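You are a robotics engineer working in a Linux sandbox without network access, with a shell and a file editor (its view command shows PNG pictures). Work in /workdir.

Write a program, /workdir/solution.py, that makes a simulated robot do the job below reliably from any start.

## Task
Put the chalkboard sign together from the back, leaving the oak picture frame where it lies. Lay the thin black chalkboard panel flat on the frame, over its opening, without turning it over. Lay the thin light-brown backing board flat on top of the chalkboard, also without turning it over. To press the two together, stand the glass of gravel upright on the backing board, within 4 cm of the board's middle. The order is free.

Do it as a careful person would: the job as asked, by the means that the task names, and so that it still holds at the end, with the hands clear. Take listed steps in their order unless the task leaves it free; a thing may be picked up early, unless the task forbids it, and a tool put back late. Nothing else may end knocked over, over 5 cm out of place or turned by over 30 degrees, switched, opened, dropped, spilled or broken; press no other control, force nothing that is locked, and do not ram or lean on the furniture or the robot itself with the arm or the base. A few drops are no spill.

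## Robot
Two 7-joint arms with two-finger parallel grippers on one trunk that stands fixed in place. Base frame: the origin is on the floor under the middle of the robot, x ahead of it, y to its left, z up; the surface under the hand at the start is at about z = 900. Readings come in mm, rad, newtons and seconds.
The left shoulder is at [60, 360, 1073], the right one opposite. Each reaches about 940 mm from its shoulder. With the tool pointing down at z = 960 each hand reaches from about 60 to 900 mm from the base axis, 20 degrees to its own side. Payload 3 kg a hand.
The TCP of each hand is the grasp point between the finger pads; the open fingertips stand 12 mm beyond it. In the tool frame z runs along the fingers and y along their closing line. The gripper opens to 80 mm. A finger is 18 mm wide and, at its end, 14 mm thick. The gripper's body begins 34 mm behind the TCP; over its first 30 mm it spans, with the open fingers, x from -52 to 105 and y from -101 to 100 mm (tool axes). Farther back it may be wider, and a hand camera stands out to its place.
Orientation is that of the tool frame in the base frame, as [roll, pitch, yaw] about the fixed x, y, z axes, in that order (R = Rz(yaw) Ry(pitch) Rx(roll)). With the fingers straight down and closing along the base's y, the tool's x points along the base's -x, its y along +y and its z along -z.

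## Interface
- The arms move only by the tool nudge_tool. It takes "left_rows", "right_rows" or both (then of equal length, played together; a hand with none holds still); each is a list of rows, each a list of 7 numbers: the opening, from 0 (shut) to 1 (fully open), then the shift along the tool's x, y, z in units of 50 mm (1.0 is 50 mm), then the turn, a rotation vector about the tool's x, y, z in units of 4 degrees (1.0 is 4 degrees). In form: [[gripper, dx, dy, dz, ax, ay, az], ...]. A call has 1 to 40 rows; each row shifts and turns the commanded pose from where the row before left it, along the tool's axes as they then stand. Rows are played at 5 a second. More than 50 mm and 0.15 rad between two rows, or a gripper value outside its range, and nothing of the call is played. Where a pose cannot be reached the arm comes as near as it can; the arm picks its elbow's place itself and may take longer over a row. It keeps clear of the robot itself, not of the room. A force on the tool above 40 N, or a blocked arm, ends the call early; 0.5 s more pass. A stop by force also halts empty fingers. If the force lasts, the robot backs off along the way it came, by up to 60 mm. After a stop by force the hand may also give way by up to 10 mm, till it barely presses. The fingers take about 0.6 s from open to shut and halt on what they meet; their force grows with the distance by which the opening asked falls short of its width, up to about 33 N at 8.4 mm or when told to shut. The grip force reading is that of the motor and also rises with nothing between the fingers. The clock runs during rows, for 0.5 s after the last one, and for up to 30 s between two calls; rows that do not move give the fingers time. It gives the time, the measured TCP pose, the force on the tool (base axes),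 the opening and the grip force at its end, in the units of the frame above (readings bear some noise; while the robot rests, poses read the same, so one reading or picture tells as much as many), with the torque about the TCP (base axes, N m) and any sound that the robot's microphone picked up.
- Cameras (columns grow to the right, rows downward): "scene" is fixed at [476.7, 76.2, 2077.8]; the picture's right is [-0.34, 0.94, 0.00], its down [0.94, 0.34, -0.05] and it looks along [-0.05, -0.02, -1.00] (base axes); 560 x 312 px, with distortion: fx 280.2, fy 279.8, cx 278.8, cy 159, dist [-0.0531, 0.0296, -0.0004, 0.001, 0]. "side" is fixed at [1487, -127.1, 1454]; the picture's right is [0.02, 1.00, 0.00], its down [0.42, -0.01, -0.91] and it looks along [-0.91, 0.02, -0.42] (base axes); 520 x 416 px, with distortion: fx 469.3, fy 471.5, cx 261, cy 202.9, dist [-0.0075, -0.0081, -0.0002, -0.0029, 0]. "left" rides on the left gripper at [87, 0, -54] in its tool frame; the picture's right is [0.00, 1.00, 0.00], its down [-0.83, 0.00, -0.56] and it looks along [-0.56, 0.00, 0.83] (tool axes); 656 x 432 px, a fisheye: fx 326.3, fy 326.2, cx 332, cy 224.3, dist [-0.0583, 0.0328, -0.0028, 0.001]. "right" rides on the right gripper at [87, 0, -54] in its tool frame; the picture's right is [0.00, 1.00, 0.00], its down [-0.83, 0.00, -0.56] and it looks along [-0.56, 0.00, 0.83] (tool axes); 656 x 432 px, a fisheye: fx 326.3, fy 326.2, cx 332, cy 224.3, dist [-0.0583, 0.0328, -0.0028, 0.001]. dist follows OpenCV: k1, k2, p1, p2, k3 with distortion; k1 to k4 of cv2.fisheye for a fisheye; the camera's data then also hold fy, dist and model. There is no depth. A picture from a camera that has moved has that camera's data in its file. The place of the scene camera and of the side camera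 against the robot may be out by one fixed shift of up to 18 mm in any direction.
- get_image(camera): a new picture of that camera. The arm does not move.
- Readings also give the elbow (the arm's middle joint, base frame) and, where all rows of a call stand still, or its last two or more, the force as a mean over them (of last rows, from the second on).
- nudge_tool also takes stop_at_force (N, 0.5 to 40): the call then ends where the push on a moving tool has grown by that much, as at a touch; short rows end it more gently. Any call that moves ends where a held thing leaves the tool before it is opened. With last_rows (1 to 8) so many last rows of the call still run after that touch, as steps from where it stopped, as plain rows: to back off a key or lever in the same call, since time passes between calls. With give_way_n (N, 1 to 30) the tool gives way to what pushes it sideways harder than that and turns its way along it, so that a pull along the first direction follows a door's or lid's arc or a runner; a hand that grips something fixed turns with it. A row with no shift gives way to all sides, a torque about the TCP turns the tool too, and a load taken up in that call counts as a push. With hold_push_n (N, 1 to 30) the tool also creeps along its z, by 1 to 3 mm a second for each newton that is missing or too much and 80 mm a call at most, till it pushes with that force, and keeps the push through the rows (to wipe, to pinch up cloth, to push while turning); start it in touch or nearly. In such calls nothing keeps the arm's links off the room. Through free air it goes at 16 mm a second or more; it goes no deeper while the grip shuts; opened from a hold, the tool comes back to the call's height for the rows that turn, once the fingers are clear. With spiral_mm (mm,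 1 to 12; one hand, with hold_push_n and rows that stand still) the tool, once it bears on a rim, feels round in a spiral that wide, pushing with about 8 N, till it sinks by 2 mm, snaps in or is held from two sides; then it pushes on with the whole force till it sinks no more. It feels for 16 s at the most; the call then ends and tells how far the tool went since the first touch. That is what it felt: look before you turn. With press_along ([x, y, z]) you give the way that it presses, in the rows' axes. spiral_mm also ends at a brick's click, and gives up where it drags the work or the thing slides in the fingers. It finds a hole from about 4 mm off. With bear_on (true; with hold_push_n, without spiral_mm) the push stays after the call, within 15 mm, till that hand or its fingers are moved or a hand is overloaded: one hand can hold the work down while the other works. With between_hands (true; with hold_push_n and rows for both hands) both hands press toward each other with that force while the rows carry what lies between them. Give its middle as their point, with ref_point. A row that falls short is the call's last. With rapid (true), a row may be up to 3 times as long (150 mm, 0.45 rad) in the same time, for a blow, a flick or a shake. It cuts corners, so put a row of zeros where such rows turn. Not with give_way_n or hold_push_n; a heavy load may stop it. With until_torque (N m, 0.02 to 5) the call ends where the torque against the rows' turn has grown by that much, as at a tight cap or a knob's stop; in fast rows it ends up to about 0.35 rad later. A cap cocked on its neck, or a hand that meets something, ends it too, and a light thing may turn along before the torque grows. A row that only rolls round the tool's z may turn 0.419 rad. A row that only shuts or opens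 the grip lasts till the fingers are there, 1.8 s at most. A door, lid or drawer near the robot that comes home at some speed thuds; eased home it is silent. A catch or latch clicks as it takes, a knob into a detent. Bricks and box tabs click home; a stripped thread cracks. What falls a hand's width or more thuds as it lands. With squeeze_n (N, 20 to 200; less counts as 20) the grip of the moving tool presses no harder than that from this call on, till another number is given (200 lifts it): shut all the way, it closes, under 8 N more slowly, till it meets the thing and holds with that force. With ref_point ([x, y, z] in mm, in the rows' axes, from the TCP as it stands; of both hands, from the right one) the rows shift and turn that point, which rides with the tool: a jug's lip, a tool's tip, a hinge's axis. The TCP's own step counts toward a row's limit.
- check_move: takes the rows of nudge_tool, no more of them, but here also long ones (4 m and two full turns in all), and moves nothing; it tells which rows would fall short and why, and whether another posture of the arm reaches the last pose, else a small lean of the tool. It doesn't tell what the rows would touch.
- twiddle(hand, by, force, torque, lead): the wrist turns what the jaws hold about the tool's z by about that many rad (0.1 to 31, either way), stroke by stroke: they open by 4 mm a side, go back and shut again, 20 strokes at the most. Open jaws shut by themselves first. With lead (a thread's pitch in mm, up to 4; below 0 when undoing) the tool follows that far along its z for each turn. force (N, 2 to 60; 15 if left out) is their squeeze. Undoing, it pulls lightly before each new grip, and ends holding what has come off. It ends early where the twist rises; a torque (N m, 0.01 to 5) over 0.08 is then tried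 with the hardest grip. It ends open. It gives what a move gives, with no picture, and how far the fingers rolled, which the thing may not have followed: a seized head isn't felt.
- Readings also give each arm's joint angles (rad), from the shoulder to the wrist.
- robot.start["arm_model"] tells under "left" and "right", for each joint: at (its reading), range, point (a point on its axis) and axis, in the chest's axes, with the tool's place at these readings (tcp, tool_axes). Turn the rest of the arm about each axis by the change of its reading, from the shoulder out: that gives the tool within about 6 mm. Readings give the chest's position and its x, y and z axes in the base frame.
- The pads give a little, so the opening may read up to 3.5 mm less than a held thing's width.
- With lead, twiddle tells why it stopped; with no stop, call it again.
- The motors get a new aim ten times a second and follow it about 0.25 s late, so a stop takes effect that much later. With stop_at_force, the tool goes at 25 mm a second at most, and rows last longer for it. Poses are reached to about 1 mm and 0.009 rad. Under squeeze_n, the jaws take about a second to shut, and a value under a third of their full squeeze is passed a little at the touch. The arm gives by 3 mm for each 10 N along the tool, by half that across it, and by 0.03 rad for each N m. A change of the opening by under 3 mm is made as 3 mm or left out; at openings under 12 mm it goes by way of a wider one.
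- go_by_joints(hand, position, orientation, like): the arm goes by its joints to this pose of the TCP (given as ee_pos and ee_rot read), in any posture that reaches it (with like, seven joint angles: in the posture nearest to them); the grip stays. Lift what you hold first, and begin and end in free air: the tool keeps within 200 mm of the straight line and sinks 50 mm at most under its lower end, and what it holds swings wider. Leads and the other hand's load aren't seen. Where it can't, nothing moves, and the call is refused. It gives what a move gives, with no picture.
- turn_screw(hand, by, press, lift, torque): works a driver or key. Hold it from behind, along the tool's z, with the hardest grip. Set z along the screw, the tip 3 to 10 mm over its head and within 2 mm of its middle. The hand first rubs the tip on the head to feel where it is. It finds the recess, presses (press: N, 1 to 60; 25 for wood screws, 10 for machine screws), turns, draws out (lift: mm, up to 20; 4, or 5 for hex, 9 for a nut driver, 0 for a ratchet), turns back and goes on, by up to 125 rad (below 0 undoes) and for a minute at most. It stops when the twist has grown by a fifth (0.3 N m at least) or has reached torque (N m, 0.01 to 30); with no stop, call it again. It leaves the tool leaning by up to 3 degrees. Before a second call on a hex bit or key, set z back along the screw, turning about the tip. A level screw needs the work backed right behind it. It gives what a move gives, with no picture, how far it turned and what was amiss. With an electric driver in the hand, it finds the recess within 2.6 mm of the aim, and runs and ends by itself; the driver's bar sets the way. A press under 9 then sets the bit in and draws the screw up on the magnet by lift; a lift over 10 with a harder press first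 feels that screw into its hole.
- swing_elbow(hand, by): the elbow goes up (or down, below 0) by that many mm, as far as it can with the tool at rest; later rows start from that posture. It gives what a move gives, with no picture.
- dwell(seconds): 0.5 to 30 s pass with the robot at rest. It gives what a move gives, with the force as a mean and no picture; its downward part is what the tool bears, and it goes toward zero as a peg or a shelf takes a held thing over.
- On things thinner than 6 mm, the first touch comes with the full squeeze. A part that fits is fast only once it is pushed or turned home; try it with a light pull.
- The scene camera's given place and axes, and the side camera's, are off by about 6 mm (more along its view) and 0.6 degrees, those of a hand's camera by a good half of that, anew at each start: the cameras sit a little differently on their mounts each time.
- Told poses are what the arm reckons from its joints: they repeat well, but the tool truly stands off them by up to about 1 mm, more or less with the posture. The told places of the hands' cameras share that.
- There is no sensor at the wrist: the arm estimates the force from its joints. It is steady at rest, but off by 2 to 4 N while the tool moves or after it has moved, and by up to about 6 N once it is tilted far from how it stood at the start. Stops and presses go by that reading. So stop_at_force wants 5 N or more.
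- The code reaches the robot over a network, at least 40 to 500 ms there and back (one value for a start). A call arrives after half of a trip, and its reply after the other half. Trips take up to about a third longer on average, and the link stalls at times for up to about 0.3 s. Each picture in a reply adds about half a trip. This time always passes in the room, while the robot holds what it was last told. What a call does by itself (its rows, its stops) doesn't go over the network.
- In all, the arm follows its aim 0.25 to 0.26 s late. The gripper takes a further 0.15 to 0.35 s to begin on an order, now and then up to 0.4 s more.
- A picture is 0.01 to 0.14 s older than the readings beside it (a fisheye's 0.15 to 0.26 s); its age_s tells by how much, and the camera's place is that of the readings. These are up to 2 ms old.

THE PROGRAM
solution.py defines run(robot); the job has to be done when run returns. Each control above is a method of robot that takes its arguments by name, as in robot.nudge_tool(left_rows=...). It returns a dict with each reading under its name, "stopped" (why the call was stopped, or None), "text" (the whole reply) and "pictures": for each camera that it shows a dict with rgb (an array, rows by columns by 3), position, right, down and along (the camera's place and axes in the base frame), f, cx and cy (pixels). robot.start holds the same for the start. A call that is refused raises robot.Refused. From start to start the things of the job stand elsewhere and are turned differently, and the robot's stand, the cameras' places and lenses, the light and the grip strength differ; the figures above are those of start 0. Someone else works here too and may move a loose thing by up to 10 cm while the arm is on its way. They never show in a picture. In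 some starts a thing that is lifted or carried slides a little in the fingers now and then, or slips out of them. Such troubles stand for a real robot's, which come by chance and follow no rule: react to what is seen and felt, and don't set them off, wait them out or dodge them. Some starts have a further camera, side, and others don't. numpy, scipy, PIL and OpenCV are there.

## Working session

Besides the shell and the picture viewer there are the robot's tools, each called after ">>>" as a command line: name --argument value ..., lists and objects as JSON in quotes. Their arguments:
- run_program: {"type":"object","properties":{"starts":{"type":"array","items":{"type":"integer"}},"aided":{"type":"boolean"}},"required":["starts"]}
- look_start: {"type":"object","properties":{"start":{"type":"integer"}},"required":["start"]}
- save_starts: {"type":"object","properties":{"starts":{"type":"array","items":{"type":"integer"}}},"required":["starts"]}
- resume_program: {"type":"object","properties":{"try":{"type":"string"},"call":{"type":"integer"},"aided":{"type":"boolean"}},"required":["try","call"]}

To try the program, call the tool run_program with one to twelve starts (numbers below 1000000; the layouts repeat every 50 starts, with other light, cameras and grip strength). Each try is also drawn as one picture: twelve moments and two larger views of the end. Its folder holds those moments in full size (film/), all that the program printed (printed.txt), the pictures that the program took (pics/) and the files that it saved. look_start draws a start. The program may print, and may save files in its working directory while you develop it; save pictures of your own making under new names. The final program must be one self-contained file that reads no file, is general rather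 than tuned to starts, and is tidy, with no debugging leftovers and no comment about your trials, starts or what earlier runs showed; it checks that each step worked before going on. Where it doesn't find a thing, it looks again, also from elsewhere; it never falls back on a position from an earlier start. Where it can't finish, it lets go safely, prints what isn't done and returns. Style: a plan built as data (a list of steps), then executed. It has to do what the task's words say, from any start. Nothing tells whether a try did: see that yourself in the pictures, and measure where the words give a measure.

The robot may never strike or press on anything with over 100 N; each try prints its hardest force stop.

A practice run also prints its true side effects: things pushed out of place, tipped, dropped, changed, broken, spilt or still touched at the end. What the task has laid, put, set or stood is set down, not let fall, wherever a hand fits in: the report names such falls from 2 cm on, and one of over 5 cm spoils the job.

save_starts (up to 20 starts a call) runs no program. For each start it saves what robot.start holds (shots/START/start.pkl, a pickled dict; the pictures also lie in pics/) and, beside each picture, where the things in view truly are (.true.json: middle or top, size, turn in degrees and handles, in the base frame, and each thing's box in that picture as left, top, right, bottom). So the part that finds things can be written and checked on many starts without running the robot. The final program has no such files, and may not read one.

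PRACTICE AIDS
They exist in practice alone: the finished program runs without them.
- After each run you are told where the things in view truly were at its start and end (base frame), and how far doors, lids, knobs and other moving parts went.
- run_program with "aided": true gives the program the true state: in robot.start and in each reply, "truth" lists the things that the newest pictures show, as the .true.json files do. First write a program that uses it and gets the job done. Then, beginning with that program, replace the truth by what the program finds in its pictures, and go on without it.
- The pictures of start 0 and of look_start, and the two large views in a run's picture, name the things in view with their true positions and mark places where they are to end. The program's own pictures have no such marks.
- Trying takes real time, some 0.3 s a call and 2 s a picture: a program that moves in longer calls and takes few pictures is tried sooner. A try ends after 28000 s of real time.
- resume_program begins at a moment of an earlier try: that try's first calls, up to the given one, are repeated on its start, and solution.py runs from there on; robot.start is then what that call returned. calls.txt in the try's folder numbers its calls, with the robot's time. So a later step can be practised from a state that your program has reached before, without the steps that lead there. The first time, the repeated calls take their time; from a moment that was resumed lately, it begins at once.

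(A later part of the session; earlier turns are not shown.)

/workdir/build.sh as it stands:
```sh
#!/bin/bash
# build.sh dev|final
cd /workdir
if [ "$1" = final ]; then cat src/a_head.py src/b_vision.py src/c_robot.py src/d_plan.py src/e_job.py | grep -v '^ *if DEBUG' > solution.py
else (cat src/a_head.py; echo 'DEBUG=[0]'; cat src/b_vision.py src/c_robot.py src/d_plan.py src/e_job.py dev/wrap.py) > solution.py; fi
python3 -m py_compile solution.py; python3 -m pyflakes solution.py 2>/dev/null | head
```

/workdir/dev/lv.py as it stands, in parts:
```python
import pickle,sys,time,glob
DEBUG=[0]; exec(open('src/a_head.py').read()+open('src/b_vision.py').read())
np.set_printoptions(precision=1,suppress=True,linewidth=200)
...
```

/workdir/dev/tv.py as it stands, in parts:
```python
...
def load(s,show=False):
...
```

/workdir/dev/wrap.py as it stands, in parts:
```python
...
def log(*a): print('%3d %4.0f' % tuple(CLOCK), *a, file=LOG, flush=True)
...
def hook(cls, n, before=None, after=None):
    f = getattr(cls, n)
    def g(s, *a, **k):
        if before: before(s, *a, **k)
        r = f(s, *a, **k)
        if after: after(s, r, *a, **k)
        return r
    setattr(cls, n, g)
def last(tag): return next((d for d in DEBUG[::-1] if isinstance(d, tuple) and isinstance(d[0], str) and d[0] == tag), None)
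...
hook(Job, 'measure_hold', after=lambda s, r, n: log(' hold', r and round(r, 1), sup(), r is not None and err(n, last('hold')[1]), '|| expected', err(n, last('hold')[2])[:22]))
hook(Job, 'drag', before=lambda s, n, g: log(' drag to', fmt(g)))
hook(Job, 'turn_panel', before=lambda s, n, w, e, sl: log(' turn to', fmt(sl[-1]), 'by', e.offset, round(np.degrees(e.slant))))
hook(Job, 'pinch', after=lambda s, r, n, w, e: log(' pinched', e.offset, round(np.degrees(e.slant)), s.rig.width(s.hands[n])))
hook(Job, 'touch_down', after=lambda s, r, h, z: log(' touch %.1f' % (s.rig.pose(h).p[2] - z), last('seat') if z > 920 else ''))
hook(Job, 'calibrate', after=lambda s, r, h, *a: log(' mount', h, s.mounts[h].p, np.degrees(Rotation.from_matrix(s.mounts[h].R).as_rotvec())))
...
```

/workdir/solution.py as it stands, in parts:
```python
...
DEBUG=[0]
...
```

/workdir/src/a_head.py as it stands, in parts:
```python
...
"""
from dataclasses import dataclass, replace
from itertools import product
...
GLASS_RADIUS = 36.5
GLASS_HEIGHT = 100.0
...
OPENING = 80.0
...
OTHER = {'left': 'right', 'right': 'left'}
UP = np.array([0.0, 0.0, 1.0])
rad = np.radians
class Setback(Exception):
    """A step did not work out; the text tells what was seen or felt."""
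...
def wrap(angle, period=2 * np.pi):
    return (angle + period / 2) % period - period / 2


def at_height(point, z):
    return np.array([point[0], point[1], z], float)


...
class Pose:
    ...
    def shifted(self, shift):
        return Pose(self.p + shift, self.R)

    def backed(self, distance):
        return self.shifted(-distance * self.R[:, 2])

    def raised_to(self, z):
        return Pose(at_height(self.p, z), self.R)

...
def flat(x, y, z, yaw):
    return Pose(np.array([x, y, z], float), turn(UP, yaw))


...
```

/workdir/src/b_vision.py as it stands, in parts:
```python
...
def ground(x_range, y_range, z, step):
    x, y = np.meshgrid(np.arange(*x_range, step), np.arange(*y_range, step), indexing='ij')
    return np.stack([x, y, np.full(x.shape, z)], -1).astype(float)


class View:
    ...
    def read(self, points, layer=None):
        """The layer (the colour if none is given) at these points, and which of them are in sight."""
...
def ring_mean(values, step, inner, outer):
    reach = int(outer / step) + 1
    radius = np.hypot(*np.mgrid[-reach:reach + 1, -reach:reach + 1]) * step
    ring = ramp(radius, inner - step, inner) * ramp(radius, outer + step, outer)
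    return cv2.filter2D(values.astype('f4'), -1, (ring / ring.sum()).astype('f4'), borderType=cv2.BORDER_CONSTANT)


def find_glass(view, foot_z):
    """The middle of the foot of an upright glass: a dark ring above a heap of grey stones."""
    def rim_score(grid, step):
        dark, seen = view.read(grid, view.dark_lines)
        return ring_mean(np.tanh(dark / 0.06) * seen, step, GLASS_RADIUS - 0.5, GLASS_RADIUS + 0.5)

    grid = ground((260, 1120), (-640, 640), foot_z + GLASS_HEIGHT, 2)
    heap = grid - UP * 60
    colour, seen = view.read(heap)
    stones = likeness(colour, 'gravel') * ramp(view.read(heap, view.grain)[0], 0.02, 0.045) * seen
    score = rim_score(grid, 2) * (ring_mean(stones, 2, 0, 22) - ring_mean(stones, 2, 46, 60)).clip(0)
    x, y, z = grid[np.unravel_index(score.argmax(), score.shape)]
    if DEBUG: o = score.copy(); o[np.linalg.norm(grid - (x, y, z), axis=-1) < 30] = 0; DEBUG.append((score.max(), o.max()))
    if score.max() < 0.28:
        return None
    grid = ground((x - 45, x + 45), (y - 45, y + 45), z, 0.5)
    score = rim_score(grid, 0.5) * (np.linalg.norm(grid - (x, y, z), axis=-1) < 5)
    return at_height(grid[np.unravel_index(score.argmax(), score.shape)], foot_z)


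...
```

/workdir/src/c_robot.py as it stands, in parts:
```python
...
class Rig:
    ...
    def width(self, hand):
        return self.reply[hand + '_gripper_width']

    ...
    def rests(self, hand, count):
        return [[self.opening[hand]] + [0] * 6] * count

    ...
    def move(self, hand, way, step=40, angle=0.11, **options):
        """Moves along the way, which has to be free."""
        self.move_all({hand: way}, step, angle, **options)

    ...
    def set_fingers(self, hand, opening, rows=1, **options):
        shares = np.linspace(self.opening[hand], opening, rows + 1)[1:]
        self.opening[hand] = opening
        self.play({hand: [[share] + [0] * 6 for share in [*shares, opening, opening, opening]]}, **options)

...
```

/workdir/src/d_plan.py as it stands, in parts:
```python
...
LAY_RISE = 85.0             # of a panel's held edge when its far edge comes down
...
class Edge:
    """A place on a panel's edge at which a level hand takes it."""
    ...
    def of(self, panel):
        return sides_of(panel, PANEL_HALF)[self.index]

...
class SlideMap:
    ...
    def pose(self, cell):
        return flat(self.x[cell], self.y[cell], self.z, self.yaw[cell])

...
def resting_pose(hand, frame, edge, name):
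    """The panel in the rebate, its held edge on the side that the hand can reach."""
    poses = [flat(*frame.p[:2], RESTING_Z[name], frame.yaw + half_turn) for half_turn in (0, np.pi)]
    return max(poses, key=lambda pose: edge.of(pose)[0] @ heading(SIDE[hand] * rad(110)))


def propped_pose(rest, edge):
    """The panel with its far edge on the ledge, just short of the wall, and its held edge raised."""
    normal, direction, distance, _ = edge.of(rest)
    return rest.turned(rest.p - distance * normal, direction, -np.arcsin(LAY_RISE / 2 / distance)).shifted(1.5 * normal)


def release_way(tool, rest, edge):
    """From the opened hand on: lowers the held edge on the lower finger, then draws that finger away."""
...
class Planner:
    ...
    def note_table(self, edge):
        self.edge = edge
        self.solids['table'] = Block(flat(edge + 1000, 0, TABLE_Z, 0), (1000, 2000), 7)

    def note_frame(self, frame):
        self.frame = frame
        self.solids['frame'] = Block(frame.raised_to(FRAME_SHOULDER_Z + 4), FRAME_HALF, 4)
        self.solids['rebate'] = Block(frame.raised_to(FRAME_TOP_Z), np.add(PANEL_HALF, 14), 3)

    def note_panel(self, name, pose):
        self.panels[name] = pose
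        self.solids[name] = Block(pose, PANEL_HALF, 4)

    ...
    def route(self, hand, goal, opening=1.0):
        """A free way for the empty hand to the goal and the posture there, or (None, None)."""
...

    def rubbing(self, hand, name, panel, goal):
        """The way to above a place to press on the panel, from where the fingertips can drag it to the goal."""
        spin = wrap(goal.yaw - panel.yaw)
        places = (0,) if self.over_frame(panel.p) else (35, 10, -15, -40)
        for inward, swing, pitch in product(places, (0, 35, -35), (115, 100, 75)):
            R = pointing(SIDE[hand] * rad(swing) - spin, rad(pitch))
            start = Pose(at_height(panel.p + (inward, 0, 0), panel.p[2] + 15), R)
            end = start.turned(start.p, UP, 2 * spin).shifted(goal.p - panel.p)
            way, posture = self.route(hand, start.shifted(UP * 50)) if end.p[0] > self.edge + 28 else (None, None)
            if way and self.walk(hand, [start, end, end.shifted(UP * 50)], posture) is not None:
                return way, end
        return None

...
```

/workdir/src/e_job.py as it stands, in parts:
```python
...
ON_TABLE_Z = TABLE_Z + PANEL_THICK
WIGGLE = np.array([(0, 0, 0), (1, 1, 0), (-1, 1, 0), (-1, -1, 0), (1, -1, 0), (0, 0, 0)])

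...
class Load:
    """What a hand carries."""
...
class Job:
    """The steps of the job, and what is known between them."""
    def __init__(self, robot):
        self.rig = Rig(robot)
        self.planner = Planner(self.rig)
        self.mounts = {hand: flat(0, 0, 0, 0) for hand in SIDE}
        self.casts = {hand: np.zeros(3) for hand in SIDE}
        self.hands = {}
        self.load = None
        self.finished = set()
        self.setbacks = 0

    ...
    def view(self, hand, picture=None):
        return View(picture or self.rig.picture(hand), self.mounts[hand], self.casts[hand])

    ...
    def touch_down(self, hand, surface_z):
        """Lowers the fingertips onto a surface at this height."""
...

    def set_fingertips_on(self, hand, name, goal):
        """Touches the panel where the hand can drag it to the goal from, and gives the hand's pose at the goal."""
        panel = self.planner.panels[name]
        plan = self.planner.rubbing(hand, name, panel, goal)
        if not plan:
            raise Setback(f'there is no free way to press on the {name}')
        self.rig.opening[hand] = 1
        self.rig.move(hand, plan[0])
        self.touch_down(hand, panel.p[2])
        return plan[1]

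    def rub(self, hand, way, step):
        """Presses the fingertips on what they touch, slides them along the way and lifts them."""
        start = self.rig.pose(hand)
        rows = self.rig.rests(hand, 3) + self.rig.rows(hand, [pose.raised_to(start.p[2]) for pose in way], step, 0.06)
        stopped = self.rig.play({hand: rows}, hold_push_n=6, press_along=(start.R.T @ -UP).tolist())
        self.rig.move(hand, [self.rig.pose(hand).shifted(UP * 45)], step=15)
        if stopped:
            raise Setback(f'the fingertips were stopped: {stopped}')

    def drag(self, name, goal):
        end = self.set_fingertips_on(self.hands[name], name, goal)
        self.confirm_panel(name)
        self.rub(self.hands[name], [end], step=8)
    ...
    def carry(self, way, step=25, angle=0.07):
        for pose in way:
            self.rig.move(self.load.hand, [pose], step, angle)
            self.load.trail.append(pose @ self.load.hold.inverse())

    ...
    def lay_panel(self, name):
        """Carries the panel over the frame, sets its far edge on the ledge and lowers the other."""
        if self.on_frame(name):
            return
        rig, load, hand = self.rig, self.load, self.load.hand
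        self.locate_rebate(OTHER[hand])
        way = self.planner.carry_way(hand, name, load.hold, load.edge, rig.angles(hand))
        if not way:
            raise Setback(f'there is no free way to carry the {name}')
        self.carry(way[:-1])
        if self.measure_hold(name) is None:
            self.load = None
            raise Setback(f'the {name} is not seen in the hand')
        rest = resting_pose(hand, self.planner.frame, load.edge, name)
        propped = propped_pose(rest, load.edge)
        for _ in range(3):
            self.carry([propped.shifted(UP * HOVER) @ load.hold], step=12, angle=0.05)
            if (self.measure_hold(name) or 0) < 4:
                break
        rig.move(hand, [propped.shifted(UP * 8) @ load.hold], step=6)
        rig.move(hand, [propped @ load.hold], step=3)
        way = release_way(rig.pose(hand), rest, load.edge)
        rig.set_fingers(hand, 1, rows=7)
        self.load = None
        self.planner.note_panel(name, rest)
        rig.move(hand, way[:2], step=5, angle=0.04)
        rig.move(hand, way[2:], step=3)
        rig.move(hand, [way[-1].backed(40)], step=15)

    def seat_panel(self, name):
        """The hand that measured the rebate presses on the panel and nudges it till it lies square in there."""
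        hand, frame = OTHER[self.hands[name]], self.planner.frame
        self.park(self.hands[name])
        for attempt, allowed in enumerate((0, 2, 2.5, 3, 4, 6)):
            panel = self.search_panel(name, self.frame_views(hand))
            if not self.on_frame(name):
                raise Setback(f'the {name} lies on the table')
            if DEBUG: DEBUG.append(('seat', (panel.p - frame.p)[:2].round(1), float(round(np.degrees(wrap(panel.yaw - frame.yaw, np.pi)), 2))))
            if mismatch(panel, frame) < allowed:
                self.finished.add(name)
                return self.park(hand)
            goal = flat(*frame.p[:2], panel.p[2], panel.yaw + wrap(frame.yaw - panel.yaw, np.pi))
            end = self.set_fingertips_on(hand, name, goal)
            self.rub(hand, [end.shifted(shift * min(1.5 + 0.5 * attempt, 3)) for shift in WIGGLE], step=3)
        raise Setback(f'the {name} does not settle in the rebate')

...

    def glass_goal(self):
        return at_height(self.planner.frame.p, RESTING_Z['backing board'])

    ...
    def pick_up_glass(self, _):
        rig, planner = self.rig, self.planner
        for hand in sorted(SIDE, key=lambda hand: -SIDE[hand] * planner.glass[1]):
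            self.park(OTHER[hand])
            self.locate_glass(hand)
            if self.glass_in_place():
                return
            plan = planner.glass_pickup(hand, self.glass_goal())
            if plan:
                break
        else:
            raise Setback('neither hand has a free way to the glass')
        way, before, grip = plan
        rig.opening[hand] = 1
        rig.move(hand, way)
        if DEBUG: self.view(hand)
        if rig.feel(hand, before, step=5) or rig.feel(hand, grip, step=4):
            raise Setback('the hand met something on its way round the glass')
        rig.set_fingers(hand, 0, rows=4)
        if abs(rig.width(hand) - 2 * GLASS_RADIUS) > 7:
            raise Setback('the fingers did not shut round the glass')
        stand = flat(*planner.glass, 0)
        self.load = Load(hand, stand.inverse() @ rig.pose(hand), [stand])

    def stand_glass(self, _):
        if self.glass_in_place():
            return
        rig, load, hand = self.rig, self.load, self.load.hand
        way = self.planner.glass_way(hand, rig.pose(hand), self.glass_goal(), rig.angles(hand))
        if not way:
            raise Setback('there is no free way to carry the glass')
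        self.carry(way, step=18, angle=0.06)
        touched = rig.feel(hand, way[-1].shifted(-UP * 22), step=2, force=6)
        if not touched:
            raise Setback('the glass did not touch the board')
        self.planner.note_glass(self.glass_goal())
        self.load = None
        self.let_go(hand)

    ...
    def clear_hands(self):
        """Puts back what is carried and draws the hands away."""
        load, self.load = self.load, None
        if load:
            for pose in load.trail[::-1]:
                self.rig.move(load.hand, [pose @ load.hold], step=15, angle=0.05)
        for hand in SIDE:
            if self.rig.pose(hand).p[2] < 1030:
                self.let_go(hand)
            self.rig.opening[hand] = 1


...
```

View /workdir/v/a.png

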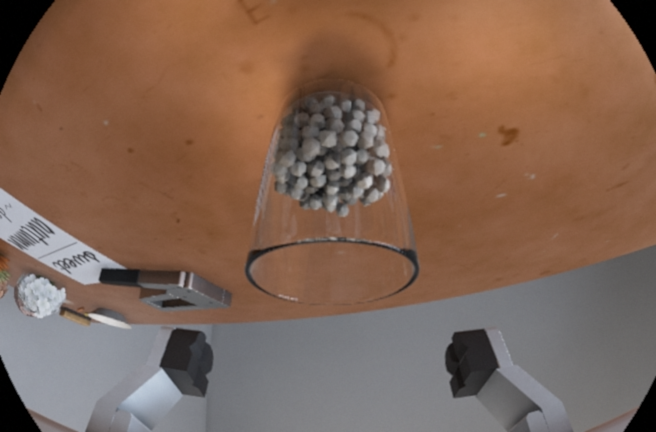

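```bash
cd /workdir; rm -rf src_old; cp -r src src_old; python3 - <<'EOF'
import re
def sub(f,a,b,n=1):
    s=open(f).read(); assert s.count(a)>=1,(f,a); open(f,'w').write(s.replace(a,b) if n==0 else s.replace(a,b,n))
sub('src/a_head.py','from dataclasses import dataclass, replace','from dataclasses import dataclass')
V='src/b_vision.py'
sub(V,'''def find_glass(view, foot_z):
    """The middle of the foot of an upright glass: a dark ring above a heap of grey stones."""
    def rim_score(grid, step):
        dark, seen = view.read(grid, view.dark_lines)
        return ring_mean(np.tanh(dark / 0.06) * seen, step, GLASS_RADIUS - 0.5, GLASS_RADIUS + 0.5)

''','''def rim_score(view, grid):
    dark, seen = view.read(grid, view.dark_lines)
    step = grid[1, 0, 0] - grid[0, 0, 0]
    return ring_mean(np.tanh(dark / 0.06) * seen, step, GLASS_RADIUS - 0.5, GLASS_RADIUS + 0.5)


def fit_glass(view, foot, reach):
    """The foot of the glass whose rim fits best within reach of a guess, and how plainly that rim is seen."""
    x, y, z = foot + UP * GLASS_HEIGHT
    size = reach + GLASS_RADIUS + 4
    grid = ground((x - size, x + size), (y - size, y + size), z, 0.5)
    score = rim_score(view, grid) * (np.linalg.norm(grid - (x, y, z), axis=-1) < reach)
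    return at_height(grid[np.unravel_index(score.argmax(), score.shape)], foot[2]), score.max()


def find_glass(view, foot_z):
    """The middle of the foot of an upright glass: a dark ring above a heap of grey stones."""
''')
sub(V,'score = rim_score(grid, 2) * (','score = rim_score(view, grid) * (')
sub(V,'''    x, y, z = grid[np.unravel_index(score.argmax(), score.shape)]
    if DEBUG: o = score.copy(); o[np.linalg.norm(grid - (x, y, z), axis=-1) < 30] = 0; DEBUG.append((score.max(), o.max()))
    if score.max() < 0.28:
        return None
    grid = ground((x - 45, x + 45), (y - 45, y + 45), z, 0.5)
    score = rim_score(grid, 0.5) * (np.linalg.norm(grid - (x, y, z), axis=-1) < 5)
    return at_height(grid[np.unravel_index(score.argmax(), score.shape)], foot_z)
''','''    rim = grid[np.unravel_index(score.argmax(), score.shape)]
    if DEBUG: o = score.copy(); o[np.linalg.norm(grid - rim, axis=-1) < 30] = 0; DEBUG.append((score.max(), o.max()))
    return fit_glass(view, at_height(rim, foot_z), 5)[0] if score.max() > 0.28 else None
''')
P='src/d_plan.py'
sub(P,'''def propped_pose(rest, edge):''','''def propped_pose(rest, edge, rise=LAY_RISE):''')
sub(P,'''-np.arcsin(LAY_RISE / 2 / distance))''','''-np.arcsin(rise / 2 / distance))''')
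sub(P,'''    def rubbing(self, hand, name, panel, goal):
        """The way to above a place to press on the panel, from where the fingertips can drag it to the goal."""''','''    def rubbing(self, hand, panel, goal, opening):
        """The way to above a place to press on the panel, from where the fingertips can drag it to the goal."""''')
sub(P,'''            way, posture = self.route(hand, start.shifted(UP * 50)) if end.p[0] > self.edge + 28 else (None, None)
''','''            if end.p[0] < self.edge + 28:
                continue
            way, posture = self.route(hand, start.shifted(UP * 50), opening)
''')
J='src/e_job.py'
sub(J,'''    def set_fingertips_on(self, hand, name, goal):
        """Touches the panel where the hand can drag it to the goal from, and gives the hand's pose at the goal."""
        panel = self.planner.panels[name]
        plan = self.planner.rubbing(hand, name, panel, goal)
        if not plan:
            raise Setback(f'there is no free way to press on the {name}')
        self.rig.opening[hand] = 1
        self.rig.move(hand, plan[0])
        self.touch_down(hand, panel.p[2])
        return plan[1]

    def rub(self, hand, way, step):
        """Presses the fingertips on what they touch, slides them along the way and lifts them."""
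        start = self.rig.pose(hand)
        rows = self.rig.rests(hand, 3) + self.rig.rows(hand, [pose.raised_to(start.p[2]) for pose in way], step, 0.06)
        stopped = self.rig.play({hand: rows}, hold_push_n=6, press_along=(start.R.T @ -UP).tolist())
        self.rig.move(hand, [self.rig.pose(hand).shifted(UP * 45)], step=15)
        if stopped:
            raise Setback(f'the fingertips were stopped: {stopped}')

    def drag(self, name, goal):
        end = self.set_fingertips_on(self.hands[name], name, goal)
''','''    def set_fingertips_on(self, hand, panel, goal, opening=1):
        """Touches the panel where the hand can drag it to the goal from, and gives the hand's pose at the goal."""
        plan = self.planner.rubbing(hand, panel, goal, opening)
        if not plan:
            raise Setback(f'the {hand} hand has no free way to press on the panel')
        self.rig.opening[hand] = opening
        self.rig.move(hand, plan[0])
        self.touch_down(hand, panel.p[2])
        return plan[1]

    def press(self, hand, rows, **options):
        """Plays the rows with the fingertips pressed lightly on what they touch."""
        down = self.rig.pose(hand).R.T @ -UP
        rows = self.rig.rests(hand, 3) + rows
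        return self.rig.play({hand: rows}, hold_push_n=6, press_along=down.tolist(), **options)

    def lift_fingertips(self, hand):
        self.rig.move(hand, [self.rig.pose(hand).shifted(UP * 45)], step=15)

    def rub(self, hand, way, step):
        """Slides the pressed fingertips along the way and lifts them."""
        height = self.rig.pose(hand).p[2]
        stopped = self.press(hand, self.rig.rows(hand, [pose.raised_to(height) for pose in way], step, 0.06))
        self.lift_fingertips(hand)
        if stopped:
            raise Setback(f'the fingertips were stopped: {stopped}')

    def drag(self, name, goal):
        end = self.set_fingertips_on(self.hands[name], self.planner.panels[name], goal)
''')
sub(J,'''        way = release_way(rig.pose(hand), rest, load.edge)
        rig.set_fingers(hand, 1, rows=7)
        self.load = None
        self.planner.note_panel(name, rest)
        rig.move(hand, way[:2], step=5, angle=0.04)
        rig.move(hand, way[2:], step=3)
        rig.move(hand, [way[-1].backed(40)], step=15)
''','''        self.release_panel(name, rest)

    def release_panel(self, name, rest):
        """One hand lowers the propped panel while the other keeps it from following the finger that is drawn away."""
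        rig, hand, edge = self.rig, self.load.hand, self.load.edge
        helper, way = OTHER[hand], release_way(rig.pose(hand), rest, edge)
        rig.set_fingers(hand, 1, rows=7)
        self.load = None
        leaning = propped_pose(rest, edge, LAY_RISE - OPENING / 2)
        normal, _, distance, _ = edge.of(leaning)
        spot = leaning.shifted((35 - distance) * normal)
        self.planner.note_panel(name, leaning)
        try:
            self.set_fingertips_on(helper, spot, spot, opening=0)
            self.press(helper, rig.rests(helper, 3), bear_on=True)
        finally:
            rig.move(hand, way[:2], step=5, angle=0.04)
            rig.move(hand, way[2:], step=3)
            rig.move(hand, [way[-1].backed(40)], step=15)
            self.planner.note_panel(name, rest)
        self.lift_fingertips(helper)
        rig.opening[helper] = 1
''')
sub(J,'end = self.set_fingertips_on(hand, name, goal)','end = self.set_fingertips_on(hand, panel, goal)')
sub(J,'''        if DEBUG: self.view(hand)
''','''        self.confirm_glass(hand)
''')
sub(J,'''    def glass_goal(self):''','''    def confirm_glass(self, hand):
        """Makes sure from just above that the glass still stands there; a doubt is dropped once a new look agrees."""
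        foot = self.planner.glass
        seen, plainness = fit_glass(self.view(hand), foot, 40)
        if DEBUG: DEBUG.append(('rim', (seen - foot)[:2].round(1), round(float(plainness), 2)))
        if (plainness < 0.2 or np.linalg.norm(seen - foot) > 8) and np.linalg.norm(foot - self.doubted_glass) > 5:
            self.doubted_glass = foot
            raise Setback('the glass is not seen where it stood')

    def glass_goal(self):''')
sub(J,'''        self.load = None
        self.finished = set()''','''        self.load = None
        self.doubted_glass = np.zeros(3)
        self.finished = set()''')
sub(J,'''        self.carry(way, step=18, angle=0.06)''','''        self.carry(way[:-1], step=18, angle=0.06)''')
sub(J,'''        if load:
            for pose''','''        if load and self.rig.width(load.hand) > EMPTY_WIDTH:
            for pose''')
sub(J,'''WIGGLE = ''','''EMPTY_WIDTH = 0.9           # shut fingers that read less hold nothing
WIGGLE = ''')
W='dev/wrap.py'
sub(W,'''hook(Job, 'drag',''','''hook(Job, 'confirm_glass', after=lambda s, r, h: log(' rim', last('rim')[1:]))
hook(Job, 'drag',''')
sub(W,'''log(' touch %.1f' % (s.rig.pose(h).p[2] - z), ''','''log(' touch %.1f w %.1f' % (s.rig.pose(h).p[2] - z, s.rig.width(h)), ''')
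EOF
cat > dev/t_release.py <<'EOF'
import pickle,sys
np.set_printoptions(precision=1, suppress=True, linewidth=200)
def run(robot):
    st=robot.start
    if 'arm_model' not in st: st['arm_model']=ARM_MODEL
    job=Job(robot); rig=job.rig; P=job.planner; hand='right'; rig.opening[hand]=0.
    frame=flat(528.7,-1.8,937,rad(0.1)); P.note_table(362); P.note_frame(frame)
    def show(tag):
        rep=robot.get_image(camera='scene')
        t=[t for t in rep['truth'] if t['name']=='backing board']
        print(tag,t and (t[0]['centre'],t[0]['yaw'],t[0].get('tilt')),rig.pose('left').p,rig.reply['left_contact_force'],rig.width('left'),rig.reply['time'])
    play=rig.play
    def p2(rows,**o):
        r=play(rows,**o); show(str(list(rows))+str(list(o))+str(r)[:50]); return r
    rig.play=p2
    edge=Edge(1); rest=resting_pose(hand,frame,edge,'backing board')
    job.load=Load(hand,None,[],edge)
    job.release_panel('backing board',rest)
EOF
python3 -c "
import pickle; m=pickle.load(open('shots/3/start.pkl','rb'))['arm_model']; print('ARM_MODEL=',m)" > dev/am.py; head -c 200 dev/am.py
(cat src/a_head.py; echo 'DEBUG=[0]'; cat src/b_vision.py src/c_robot.py src/d_plan.py src/e_job.py dev/am.py dev/t_release.py) > solution.py; python3 -m py_compile solution.py
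```

```text
ARM_MODEL= {'left': {'at': [0.27855, 0.27681, 0.06685, 1.50517, -0.0185, 1.36066, 0.3461], 'range': [[-2.86234, 2.86234], [-1.72788, 1.72788], [-2.86234, 2.86234], [0.10472, 3.03687], [-2.86234, 2.862
```

>>> resume_program --try "012_start3" --call 130 --aided true

```text
start 3: the program ran to its end; ended at 282 s after 16 calls; force stops 0; side effects: none; picture: runs/014_start3/film.png
truly, at the start (base frame, mm): chalkboard panel middle [470.0, 410.0, 901.0], turned 0.0 degrees; oak picture frame middle [530.0, 0.0, 921.0], turned 0.0 degrees; backing board middle [470.0, -400.0, 901.0], turned 180.0 degrees; glass of gravel middle [861.0, 16.0, 950.0], turned -26.0 degrees; cordless glue gun middle [793.0, 292.0, 1025.0], turned -14.0 degrees; glue gun trigger middle [771.0, 298.0, 1038.0], slid to -0.0 (shut 0.0, open 14.0); battery pack middle [746.0, 304.0, 923.0], turned -14.0 degrees; cotton rag middle [667.0, -472.0, 907.0], its own corners [[623.0, -385.0, 907.0], [632.0, -588.0, 909.0], [744.0, -560.0, 901.0], [693.0, -358.0, 901.0]], 44% lying open
truly, at the end (base frame, mm): chalkboard panel middle [530.0, -1.0, 938.0], turned 0.0 degrees; oak picture frame middle [530.0, 0.0, 921.0], turned 0.0 degrees; backing board middle [531.0, -3.0, 942.0], turned 180.0 degrees; glass of gravel middle [861.0, 16.0, 950.0], turned -26.0 degrees; cordless glue gun middle [793.0, 292.0, 1025.0], turned -14.0 degrees; battery pack middle [746.0, 304.0, 923.0], turned -14.0 degrees; glue gun trigger middle [771.0, 298.0, 1038.0], slid to -0.0 (shut 0.0, open 14.0); cotton rag middle [667.0, -472.0, 907.0], its own corners [[623.0, -385.0, 907.0], [632.0, -588.0, 909.0], [744.0, -560.0, 901.0], [693.0, -358.0, 901.0]], 44%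 lying open; lettering sheet middle [855.0, -462.0, 900.0], its own corners [[719.0, -350.0, 900.0], [712.0, -565.0, 900.0], [991.0, -575.0, 900.0], [998.0, -359.0, 900.0]], 100% lying open
truly, parts that move: glue gun trigger slides from 0 (shut) to 14 (open) mm: -0 at the start, -0 to -0 on the way, -0 at the end
['right'][]None ([531.0, -2.0, 965.0], 180.0, 8) [ 588.3   38.5 1246.3] [1.5, -2.1, 0.8] 79.9 258.8
['left'][]None ([531.0, -2.0, 965.0], 180.0, 8) [ 528.5  129.5 1010.5] [1.1, -1.0, 0.6] 0.0 261.8
['left']['stop_at_force']stopped in row 15 (left hand): the force on the to ([531.0, -2.0, 965.0], 180.0, 8) [528.4 129.3 962.8] [1.0, -0.6, 2.8] 0.0 266.1
['left']['hold_push_n', 'press_along', 'bear_on']None ([531.0, -2.0, 965.0], 180.0, 8) [528.6 129.  962.2] [0.0, -0.6, 5.5] 0.0 268.7
['right'][]None ([531.0, -2.0, 956.0], 180.0, 5) [528.9 129.7 959.6] [1.5, -2.1, 5.7] 0.0 273.1
['right'][]None ([531.0, -3.0, 942.0], 180.0, 0) [528.6 129.5 956.3] [0.6, -1.3, 6.3] 0.0 276.9
['right'][]None ([531.0, -3.0, 942.0], 180.0, 0) [528.7 129.4 956.3] [1.1, -1.5, 6.1] 0.0 278.9
['left'][]None ([531.0, -3.0, 942.0], 180.0, 0) [ 528.6  129.8 1000.3] [0.5, -2.1, -0.9] 0.0 281.0
```

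```bash
cd /workdir; ./build.sh dev
```

```text
(no output)
```

>>> run_program --starts '[50,56,65,71]' --aided true

```text
start 50: the program ran to its end; ended at 326 s after 177 calls; force stops 0; side effects: none; picture: runs/015_start50/film.png
truly, at the start (base frame, mm): chalkboard panel middle [483.0, 349.0, 901.0], turned -88.0 degrees; oak picture frame middle [530.0, 0.0, 921.0], turned 0.0 degrees; backing board middle [470.0, -400.0, 901.0], turned 180.0 degrees; glass of gravel middle [818.0, 54.0, 950.0], turned 143.0 degrees; cordless glue gun middle [793.0, 292.0, 1025.0], turned -14.0 degrees; glue gun trigger middle [771.0, 298.0, 1038.0], slid to -0.0 (shut 0.0, open 14.0); cotton rag middle [667.0, -472.0, 907.0], its own corners [[623.0, -385.0, 907.0], [632.0, -588.0, 909.0], [744.0, -560.0, 901.0], [693.0, -358.0, 901.0]], 44% lying open; battery pack middle [746.0, 304.0, 923.0], turned -14.0 degrees
truly, at the end (base frame, mm): chalkboard panel middle [530.0, 1.0, 938.0], turned -180.0 degrees; oak picture frame middle [530.0, 0.0, 921.0], turned 0.0 degrees; backing board middle [529.0, 0.0, 940.0], turned 180.0 degrees; glass of gravel middle [528.0, 1.0, 991.0], turned 143.0 degrees; cordless glue gun middle [793.0, 292.0, 1025.0], turned -14.0 degrees; glue gun trigger middle [771.0, 298.0, 1038.0], slid to -0.0 (shut 0.0, open 14.0)
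truly, parts that move: glue gun trigger slides from 0 (shut) to 14 (open) mm: -0 at the start, -0 to -0 on the way, -0 at the end; glue gun switch slides from 0 (shut) to 11 (open) mm: 11 at the start, 11 to 11 on the way, 11 at the end; staple gun lever turns from 0 (shut) to 25 (open) degrees: -0 at the start, -0 to -0 on the way, -0 at the end
The sign is put together and the glass stands on it.

start 56: the program ran to its end; ended at 305 s after 170 calls; force stops 0; side effects: none; picture: runs/015_start56/film.png
truly, at the start (base frame, mm): chalkboard panel middle [391.0, 434.0, 901.0], turned 86.0 degrees; oak picture frame middle [430.0, 0.0, 921.0], turned 0.0 degrees; backing board middle [370.0, -400.0, 901.0], turned -180.0 degrees; glass of gravel middle [622.0, -273.0, 950.0], turned -157.0 degrees; glue gun trigger middle [671.0, 298.0, 1038.0], slid to -0.0 (shut 0.0, open 14.0); cordless glue gun middle [693.0, 293.0, 1025.0], turned -14.0 degrees; cotton rag middle [567.0, -472.0, 907.0], its own corners [[523.0, -385.0, 907.0], [532.0, -588.0, 909.0], [644.0, -560.0, 901.0], [593.0, -358.0, 901.0]], 44% lying open; battery pack middle [646.0, 304.0, 923.0], turned -14.0 degrees; masking tape middle [500.0, -695.0, 912.0], turned -70.0 degrees; chalk marker middle [589.0, -670.0, 908.0], turned 2.0 degrees; lettering sheet middle [755.0, -462.0, 900.0], its own corners [[619.0, -349.0, 900.0], [612.0, -565.0, 900.0], [891.0, -574.0, 900.0], [898.0, -359.0, 900.0]], 100% lying open; pencil middle [615.0, -685.0, 904.0], turned 86.0 degrees; marker cap middle [593.0, -723.0, 909.0], turned 2.0 degrees; berry sprig middle [342.0, -751.0, 912.0], turned -20.0 degrees; silk dahlia middle [694.0, -690.0, 921.0], turned -70.0 degrees
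truly, at the end (base frame, mm): chalkboard panel middle [430.0, 0.0, 938.0], turned 0.0 degrees; oak picture frame middle [430.0, 0.0, 921.0], turned 0.0 degrees; backing board middle [431.0, -1.0, 940.0], turned -180.0 degrees; glass of gravel middle [430.0, 2.0, 991.0], turned -157.0 degrees; cordless glue gun middle [693.0, 293.0, 1025.0], turned -14.0 degrees; glue gun trigger middle [671.0, 298.0, 1038.0], slid to -0.0 (shut 0.0, open 14.0); battery pack middle [646.0, 304.0, 923.0], turned -14.0 degrees
truly, parts that move: glue gun trigger slides from 0 (shut) to 14 (open) mm: -0 at the start, -0 to -0 on the way, -0 at the end; glue gun switch slides from 0 (shut) to 11 (open) mm: 11 at the start, 11 to 11 on the way, 11 at the end; staple gun lever turns from 0 (shut) to 25 (open) degrees: -0 at the start, -0 to -0 on the way, -0 at the end
The sign is put together and the glass stands on it.

start 65: the program ran to its end; ended at 332 s after 175 calls; force stops 0; side effects: gravel cup tipped; gravel cup is still touched; picture: runs/015_start65/film.png
truly, at the start (base frame, mm): chalkboard panel middle [408.0, 535.0, 901.0], turned 2.0 degrees; oak picture frame middle [578.0, 55.0, 921.0], turned 86.0 degrees; backing board middle [420.0, -350.0, 901.0], turned 180.0 degrees; glass of gravel middle [889.0, 110.0, 950.0], turned -171.0 degrees; cordless glue gun middle [743.0, 342.0, 1025.0], turned -14.0 degrees; glue gun trigger middle [721.0, 348.0, 1038.0], slid to -0.0 (shut 0.0, open 14.0); battery pack middle [696.0, 354.0, 923.0], turned -14.0 degrees; cotton rag middle [617.0, -422.0, 907.0], its own corners [[573.0, -335.0, 907.0], [582.0, -538.0, 909.0], [694.0, -510.0, 901.0], [643.0, -308.0, 901.0]], 44% lying open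; lettering sheet middle [805.0, -412.0, 900.0], its own corners [[669.0, -300.0, 900.0], [662.0, -515.0, 900.0], [941.0, -525.0, 900.0], [948.0, -309.0, 900.0]], 100% lying open; staple gun lever middle [932.0, -296.0, 911.0], turned to -0.0 degrees (shut 0.0, open 25.0)
truly, at the end (base frame, mm): chalkboard panel middle [578.0, 55.0, 938.0], turned -93.0 degrees; oak picture frame middle [578.0, 55.0, 921.0], turned 86.0 degrees; backing board middle [579.0, 54.0, 940.0], turned -93.0 degrees; glass of gravel middle [495.0, 287.0, 1322.0], turned -149.0 degrees; cordless glue gun middle [743.0, 342.0, 1025.0], turned -14.0 degrees; glue gun trigger middle [721.0, 348.0, 1038.0], slid to -0.0 (shut 0.0, open 14.0)
truly, parts that move: glue gun trigger slides from 0 (shut) to 14 (open) mm: -0 at the start, -0 to -0 on the way, -0 at the end; staple gun lever turns from 0 (shut) to 25 (open) degrees: -0 at the start, -0 to -0 on the way, -0 at the end; glue gun switch slides from 0 (shut) to 11 (open) mm: 11 at the start, 11 to 11 on the way, 11 at the end
Could not stand the glass on the backing board: a move was stopped: stopped in row 3 (left hand): the held thing left the tool; the commanded pose is now the measured one
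Could not pick up the glass: the glass was not found
Could not pick up the glass: the glass was not found
Could not pick up the glass: the glass was not found
Could not pick up the glass: the glass was not found
Could not pick up the glass: the glass was not found
Not done: pick up the glass; stand the glass on the backing board; check the sign

start 71: the program ran to its end; ended at 389 s after 195 calls; force stops 0; side effects: none; picture: runs/015_start71/film.png
truly, at the start (base frame, mm): chalkboard panel middle [353.0, 486.0, 901.0], turned 179.0 degrees; oak picture frame middle [425.0, 75.0, 921.0], turned 88.0 degrees; backing board middle [370.0, -350.0, 901.0], turned 180.0 degrees; glass of gravel middle [908.0, 22.0, 950.0], turned -5.0 degrees; glue gun trigger middle [671.0, 348.0, 1038.0], slid to -0.0 (shut 0.0, open 14.0); cordless glue gun middle [693.0, 342.0, 1025.0], turned -14.0 degrees; battery pack middle [646.0, 354.0, 923.0], turned -14.0 degrees; cotton rag middle [567.0, -422.0, 907.0], its own corners [[523.0, -335.0, 907.0], [532.0, -538.0, 909.0], [644.0, -510.0, 901.0], [593.0, -308.0, 901.0]], 44% lying open; lettering sheet middle [755.0, -412.0, 900.0], its own corners [[619.0, -300.0, 900.0], [612.0, -515.0, 900.0], [891.0, -525.0, 900.0], [898.0, -309.0, 900.0]], 100% lying open; chalk marker middle [589.0, -620.0, 908.0], turned 2.0 degrees; small foam pumpkin middle [730.0, 572.0, 921.0], turned -90.0 degrees
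truly, at the end (base frame, mm): chalkboard panel middle [425.0, 75.0, 938.0], turned 88.0 degrees; oak picture frame middle [425.0, 75.0, 921.0], turned 88.0 degrees; backing board middle [425.0, 74.0, 940.0], turned -92.0 degrees; glass of gravel middle [425.0, 76.0, 991.0], turned -5.0 degrees; cordless glue gun middle [693.0, 342.0, 1025.0], turned -14.0 degrees; glue gun trigger middle [671.0, 348.0, 1038.0], slid to -0.0 (shut 0.0, open 14.0); battery pack middle [646.0, 354.0, 923.0], turned -14.0 degrees; cotton rag middle [567.0, -422.0, 907.0], its own corners [[523.0, -335.0, 907.0], [532.0, -538.0, 909.0], [644.0, -510.0, 901.0], [593.0, -308.0, 901.0]], 44% lying open
truly, parts that move: glue gun trigger slides from 0 (shut) to 14 (open) mm: -0 at the start, -0 to -0 on the way, -0 at the end; glue gun switch slides from 0 (shut) to 11 (open) mm: 11 at the start, 11 to 11 on the way, 11 at the end; staple gun lever turns from 0 (shut) to 25 (open) degrees: -0 at the start, -0 to -0 on the way, -0 at the end
Could not pick up the glass: the glass is not seen where it stood
The sign is put together and the glass stands on it.
```

```bash
cd /workdir; ls runs | tail -4
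```

```text
015_start50
015_start56
015_start65
015_start71
```

```bash
cd /workdir; sed -n '/pick up the glass/,$p' runs/015_start65/log.txt | head -24; sed -n '/pick up the glass/,$p' runs/015_start71/log.txt; grep -h -E "hold|frame|seated|pinched" runs/015_start*/log.txt | grep -v "lay the" | cut -c1-120
```

```text
154  283 pick up the glass
157  287  glass left [888.  109.5 900. ] [0.7200000286102295, 0.27000001072883606] err [-1.  -0.5] -9.0 | z 950.0 tilt 0
160  291  rim (array([1., 2.]), 0.56)
163  299 stand the glass on the backing board
166  303   stopped: stopped in row 3 (left hand): the held thing left the tool; the commanded pose is now the measured one [ 848.5  104.2 1042.4] [-1.7, -1.7, 0.3]
166  303 SETBACK a move was stopped: stopped in row 3 (left hand): the held thing left the tool; the commanded pose is now the measured one {}
171  325 pick up the glass
174  329  glass left [1082.  -603.5  900. ] [0.2800000011920929, 0.23000000417232513] err [ 339.  -760.5] -17.0 | z 1234.0 tilt 18
175  332 SETBACK the glass was not found {'reach': 50}
175  332 pick up the glass
175  332 SETBACK the glass was not found {'reach': 40}
175  332 pick up the glass
175  332 SETBACK the glass was not found {'reach': 40}
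175  332 pick up the glass
175  332 SETBACK the glass was not found {'reach': 40}
175  332 pick up the glass
175  332 SETBACK the glass was not found {'reach': 40}
175  332 cpu 21
168  333 pick up the glass
171  338  glass left [911.  20. 900.] [0.699999988079071, 0.23999999463558197] err [ 3. -2.] 5.0 | z 950.0 tilt 0
174  342 SETBACK the glass is not seen where it stood {'reach': 24}
174  342 pick up the glass
177  347  glass left [911.   19.5 900. ] [0.6000000238418579, 0.23999999463558197] err [ 3.  -2.5] 5.0 | z 950.0 tilt 0
180  352  rim (array([ 33., -22.]), 0.31)
183  361 stand the glass on the backing board
190  381 check the sign
193  385  glass left [426.   75.5 941. ] [0.5400000214576721, 0.12999999523162842] err [ 1.  -0.5] 5.0 | z 991.0 tilt 0
195  388 cpu 14
 22   34  edge 350.0 glass [816.5  51.5 900. ] err [-1.5 -2.5] 37.0 | z 950.0 tilt 0 frame err [2.  4.7] 0.2 | z 921.0 t
 40   74  pinched -109.5 -45 2.2
 48   90  pinched -60 -15 2.2
 56  106  pinched 0 0 2.2
 64  115  frame right [529.1  -1. ] 0.0 8758 err [-0.9 -1. ] 0.0 | z 921.0 tilt 0
 69  124  hold 5.3 9979 err [-0.4 -0.8] -0.2 | z 1059.0 tilt 0 || expected err [2.  0.3] -0.9 | z
 72  128  hold 0.7 9999 err [-0.4 -0.6] 0.2 | z 1003.0 tilt 15 || expected err [-0.4 -0.4] 0.3 | 
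 94  175  seated ('seat', array([-0.5,  1.1]), 0.04) err [-0.9 -2. ] 0.0 | z 938.0 tilt 0
112  210  pinched -109.5 -15 1.6
120  226  pinched 0 0 1.6
127  233  frame left [530.5   2.5] 0.1 9999 err [0.5 2.5] 0.1 | z 921.0 tilt 0
132  241  hold 5.8 7999 err [1.2 0.4] -0.5 | z 1058.0 tilt 1 || expected err [-2.7 -1. ] -0.0 |
135  244  hold 0.9 9999 err [1.2 1.1] 0.4 | z 1006.0 tilt 15 || expected err [1.3 1.5] 0.3 | z 
157  291  seated ('seat', array([ 0.4, -1.3]), -0.1) err [1.5 2.5] 0.1 | z 940.0 tilt 0
 22   31  edge 250.0 glass [ 622. -272.  900.] err [0. 1.] -23.0 | z 950.0 tilt 0 frame err [-2.6  9.1] 0.1 | z 921.0 ti
 40   72  pinched 0 0 2.2
 48   81  frame right [429.9   0.3] 0.1 8658 err [-0.1  0.3] 0.1 | z 921.0 tilt 0
 54   96  hold 3.5 4999 err [-0.2  0.9] -0.1 | z 1147.0 tilt 1 || expected err [-0.8 -0.8] -0.6 |
 57  100  hold 1.3 9999 err [-0.6  1.1] -0.4 | z 1000.0 tilt 15 || expected err [-0.4  0.7] -0.1 |
 79  145  seated ('seat', array([0.5, 0.1]), 0.27) err [-0.1  0.3] 0.1 | z 938.0 tilt 0
 97  178  pinched -109.5 -15 1.6
105  194  pinched 0 0 1.6
112  201  frame left [428.8   1.7] 0.3 9999 err [-1.2  1.7] 0.3 | z 921.0 tilt 0
118  210  hold 3.5 9999 err [-1.7  1.4] -0.3 | z 1058.0 tilt 1 || expected err [-0.6  0.3] 0.3 | 
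121  213  hold 0.4 9999 err [-1.4  0.9] 0.3 | z 1007.0 tilt 15 || expected err [-1.5  1. ] 0.2 | 
150  272  seated ('seat', array([ 0.3, -0.7]), -0.41) err [-2.2  2.7] 0.3 | z 940.0 tilt 0
 22   30  edge 302.0 glass [889.5 111.  900. ] err [0.5 1. ] -9.0 | z 950.0 tilt 0 frame err [-0.3 -0.1] -0.5 | z 921.0 
 40   70  pinched -35 -15 2.2
 48   89  pinched 40 15 2.2
 56   98  frame right [578.4  56.5] 86.6 9659 err [0.4 1.5] 0.6 | z 921.0 tilt 0
 64  116  hold 4.0 8989 err [1.3 1.3] -0.1 | z 1061.0 tilt 0 || expected err [-1.4  1.3] -0.4 |
 67  120  hold 1.4 9989 err [0.2 0.5] -0.3 | z 1004.0 tilt 20 || expected err [0.8 0.9] -0.1 | z
 89  165  seated ('seat', array([1.1, 0.4]), 0.03) err [0.4 1.5] -0.4 | z 938.0 tilt 0
107  201  pinched 152.0 15 1.7
115  215  pinched 40 15 1.7
123  225  frame left [578.7  54.8] 86.9 9999 err [ 0.7 -0.2] 0.9 | z 921.0 tilt 0
129  236  hold 3.2 8488 err [-0.7  0.3] 0.3 | z 1057.0 tilt 1 || expected err [0.8 0.7] -0.1 | z
132  240  hold 0.1 9989 err [-0.7  0.3] -0.1 | z 1006.0 tilt 20 || expected err [-0.7  0.3] -0.1 |
154  283  seated ('seat', array([-0.1, -0.9]), -0.21) err [-0.3  0.8] -0.1 | z 940.0 tilt 0
 22   33  edge 262.0 glass [907.5  21.  900. ] err [-0.5 -1. ] 5.0 | z 950.0 tilt 0 frame err [1.4 4.3] -0.4 | z 921.0 t
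 40   75  pinched -25 -10 2.3
 48   86  frame right [424.3  75.6] 87.5 8859 err [-0.7  0.6] -0.5 | z 921.0 tilt 0
 56  107  hold 3.1 9889 err [-0.   1.3] 0.3 | z 1060.0 tilt 1 || expected err [-0.6 -1.1] 0.5 | 
 59  111  hold 0.6 9998 err [-0.   1.7] -0.5 | z 1003.0 tilt 21 || expected err [-0.1  1.3] -0.4 |
 88  175  seated ('seat', array([1.2, 0.5]), 0.24) err [-0.7  0.6] -0.5 | z 938.0 tilt 0
106  213  pinched 152.0 15 2.0
114  229  pinched 60 15 2.0
122  244  pinched 25 10 2.0
130  254  frame left [426.8  73.7] 87.8 9999 err [ 1.8 -1.3] -0.2 | z 921.0 tilt 0
136  266  hold 4.5 9998 err [ 1.9 -0.9] -0.5 | z 1058.0 tilt 1 || expected err [-1.7 -2.4] -0.4 |
139  270  hold 1.0 9999 err [ 1.3 -0.7] -0.2 | z 1006.0 tilt 20 || expected err [ 1.7 -0.3] -0.4 |
168  333  seated ('seat', array([-0.4, -1.2]), -0.3) err [ 1.8 -0.3] -0.2 | z 940.0 tilt 0
```

View /workdir/runs/015_start65/film.png

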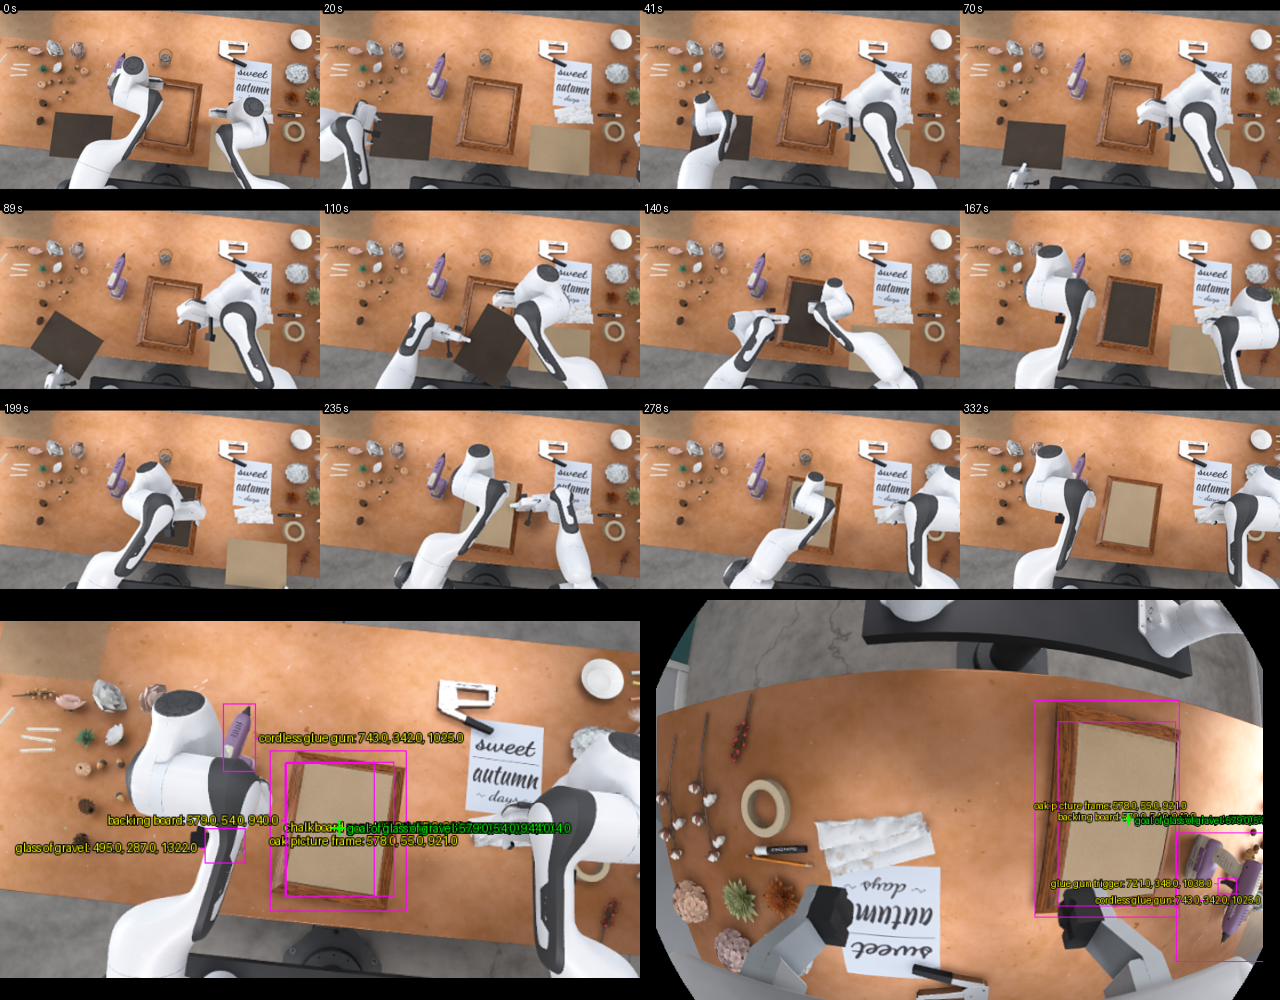

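```bash
cd /workdir; sed -n 160,176p runs/015_start65/calls.txt; cat > solution.py <<'EOF'
def run(robot):
    s=robot.start
    print(s['text'][:900])
    for k in range(3):
        r=robot.get_image(camera='left')
        print(r['time'],r['left_gripper_width'],r['left_finger_force'],r['left_ee_pos'],r['left_ee_rot'],[t for t in r['truth'] if 'glass' in t['name']])
        r=robot.dwell(seconds=0.5)
    robot.get_image(camera='scene')
EOF
```

```text
160 291.0 s get_image
161 295.0 s nudge_tool
162 297.0 s nudge_tool
163 299.4 s nudge_tool
164 300.4 s nudge_tool
165 301.6 s nudge_tool
166 302.7 s nudge_tool
167 303.9 s nudge_tool
168 305.1 s nudge_tool
169 306.1 s nudge_tool
170 321.6 s nudge_tool
171 325.3 s nudge_tool
172 327.9 s nudge_tool
173 329.0 s dwell
174 329.1 s get_image
175 332.4 s nudge_tool
```

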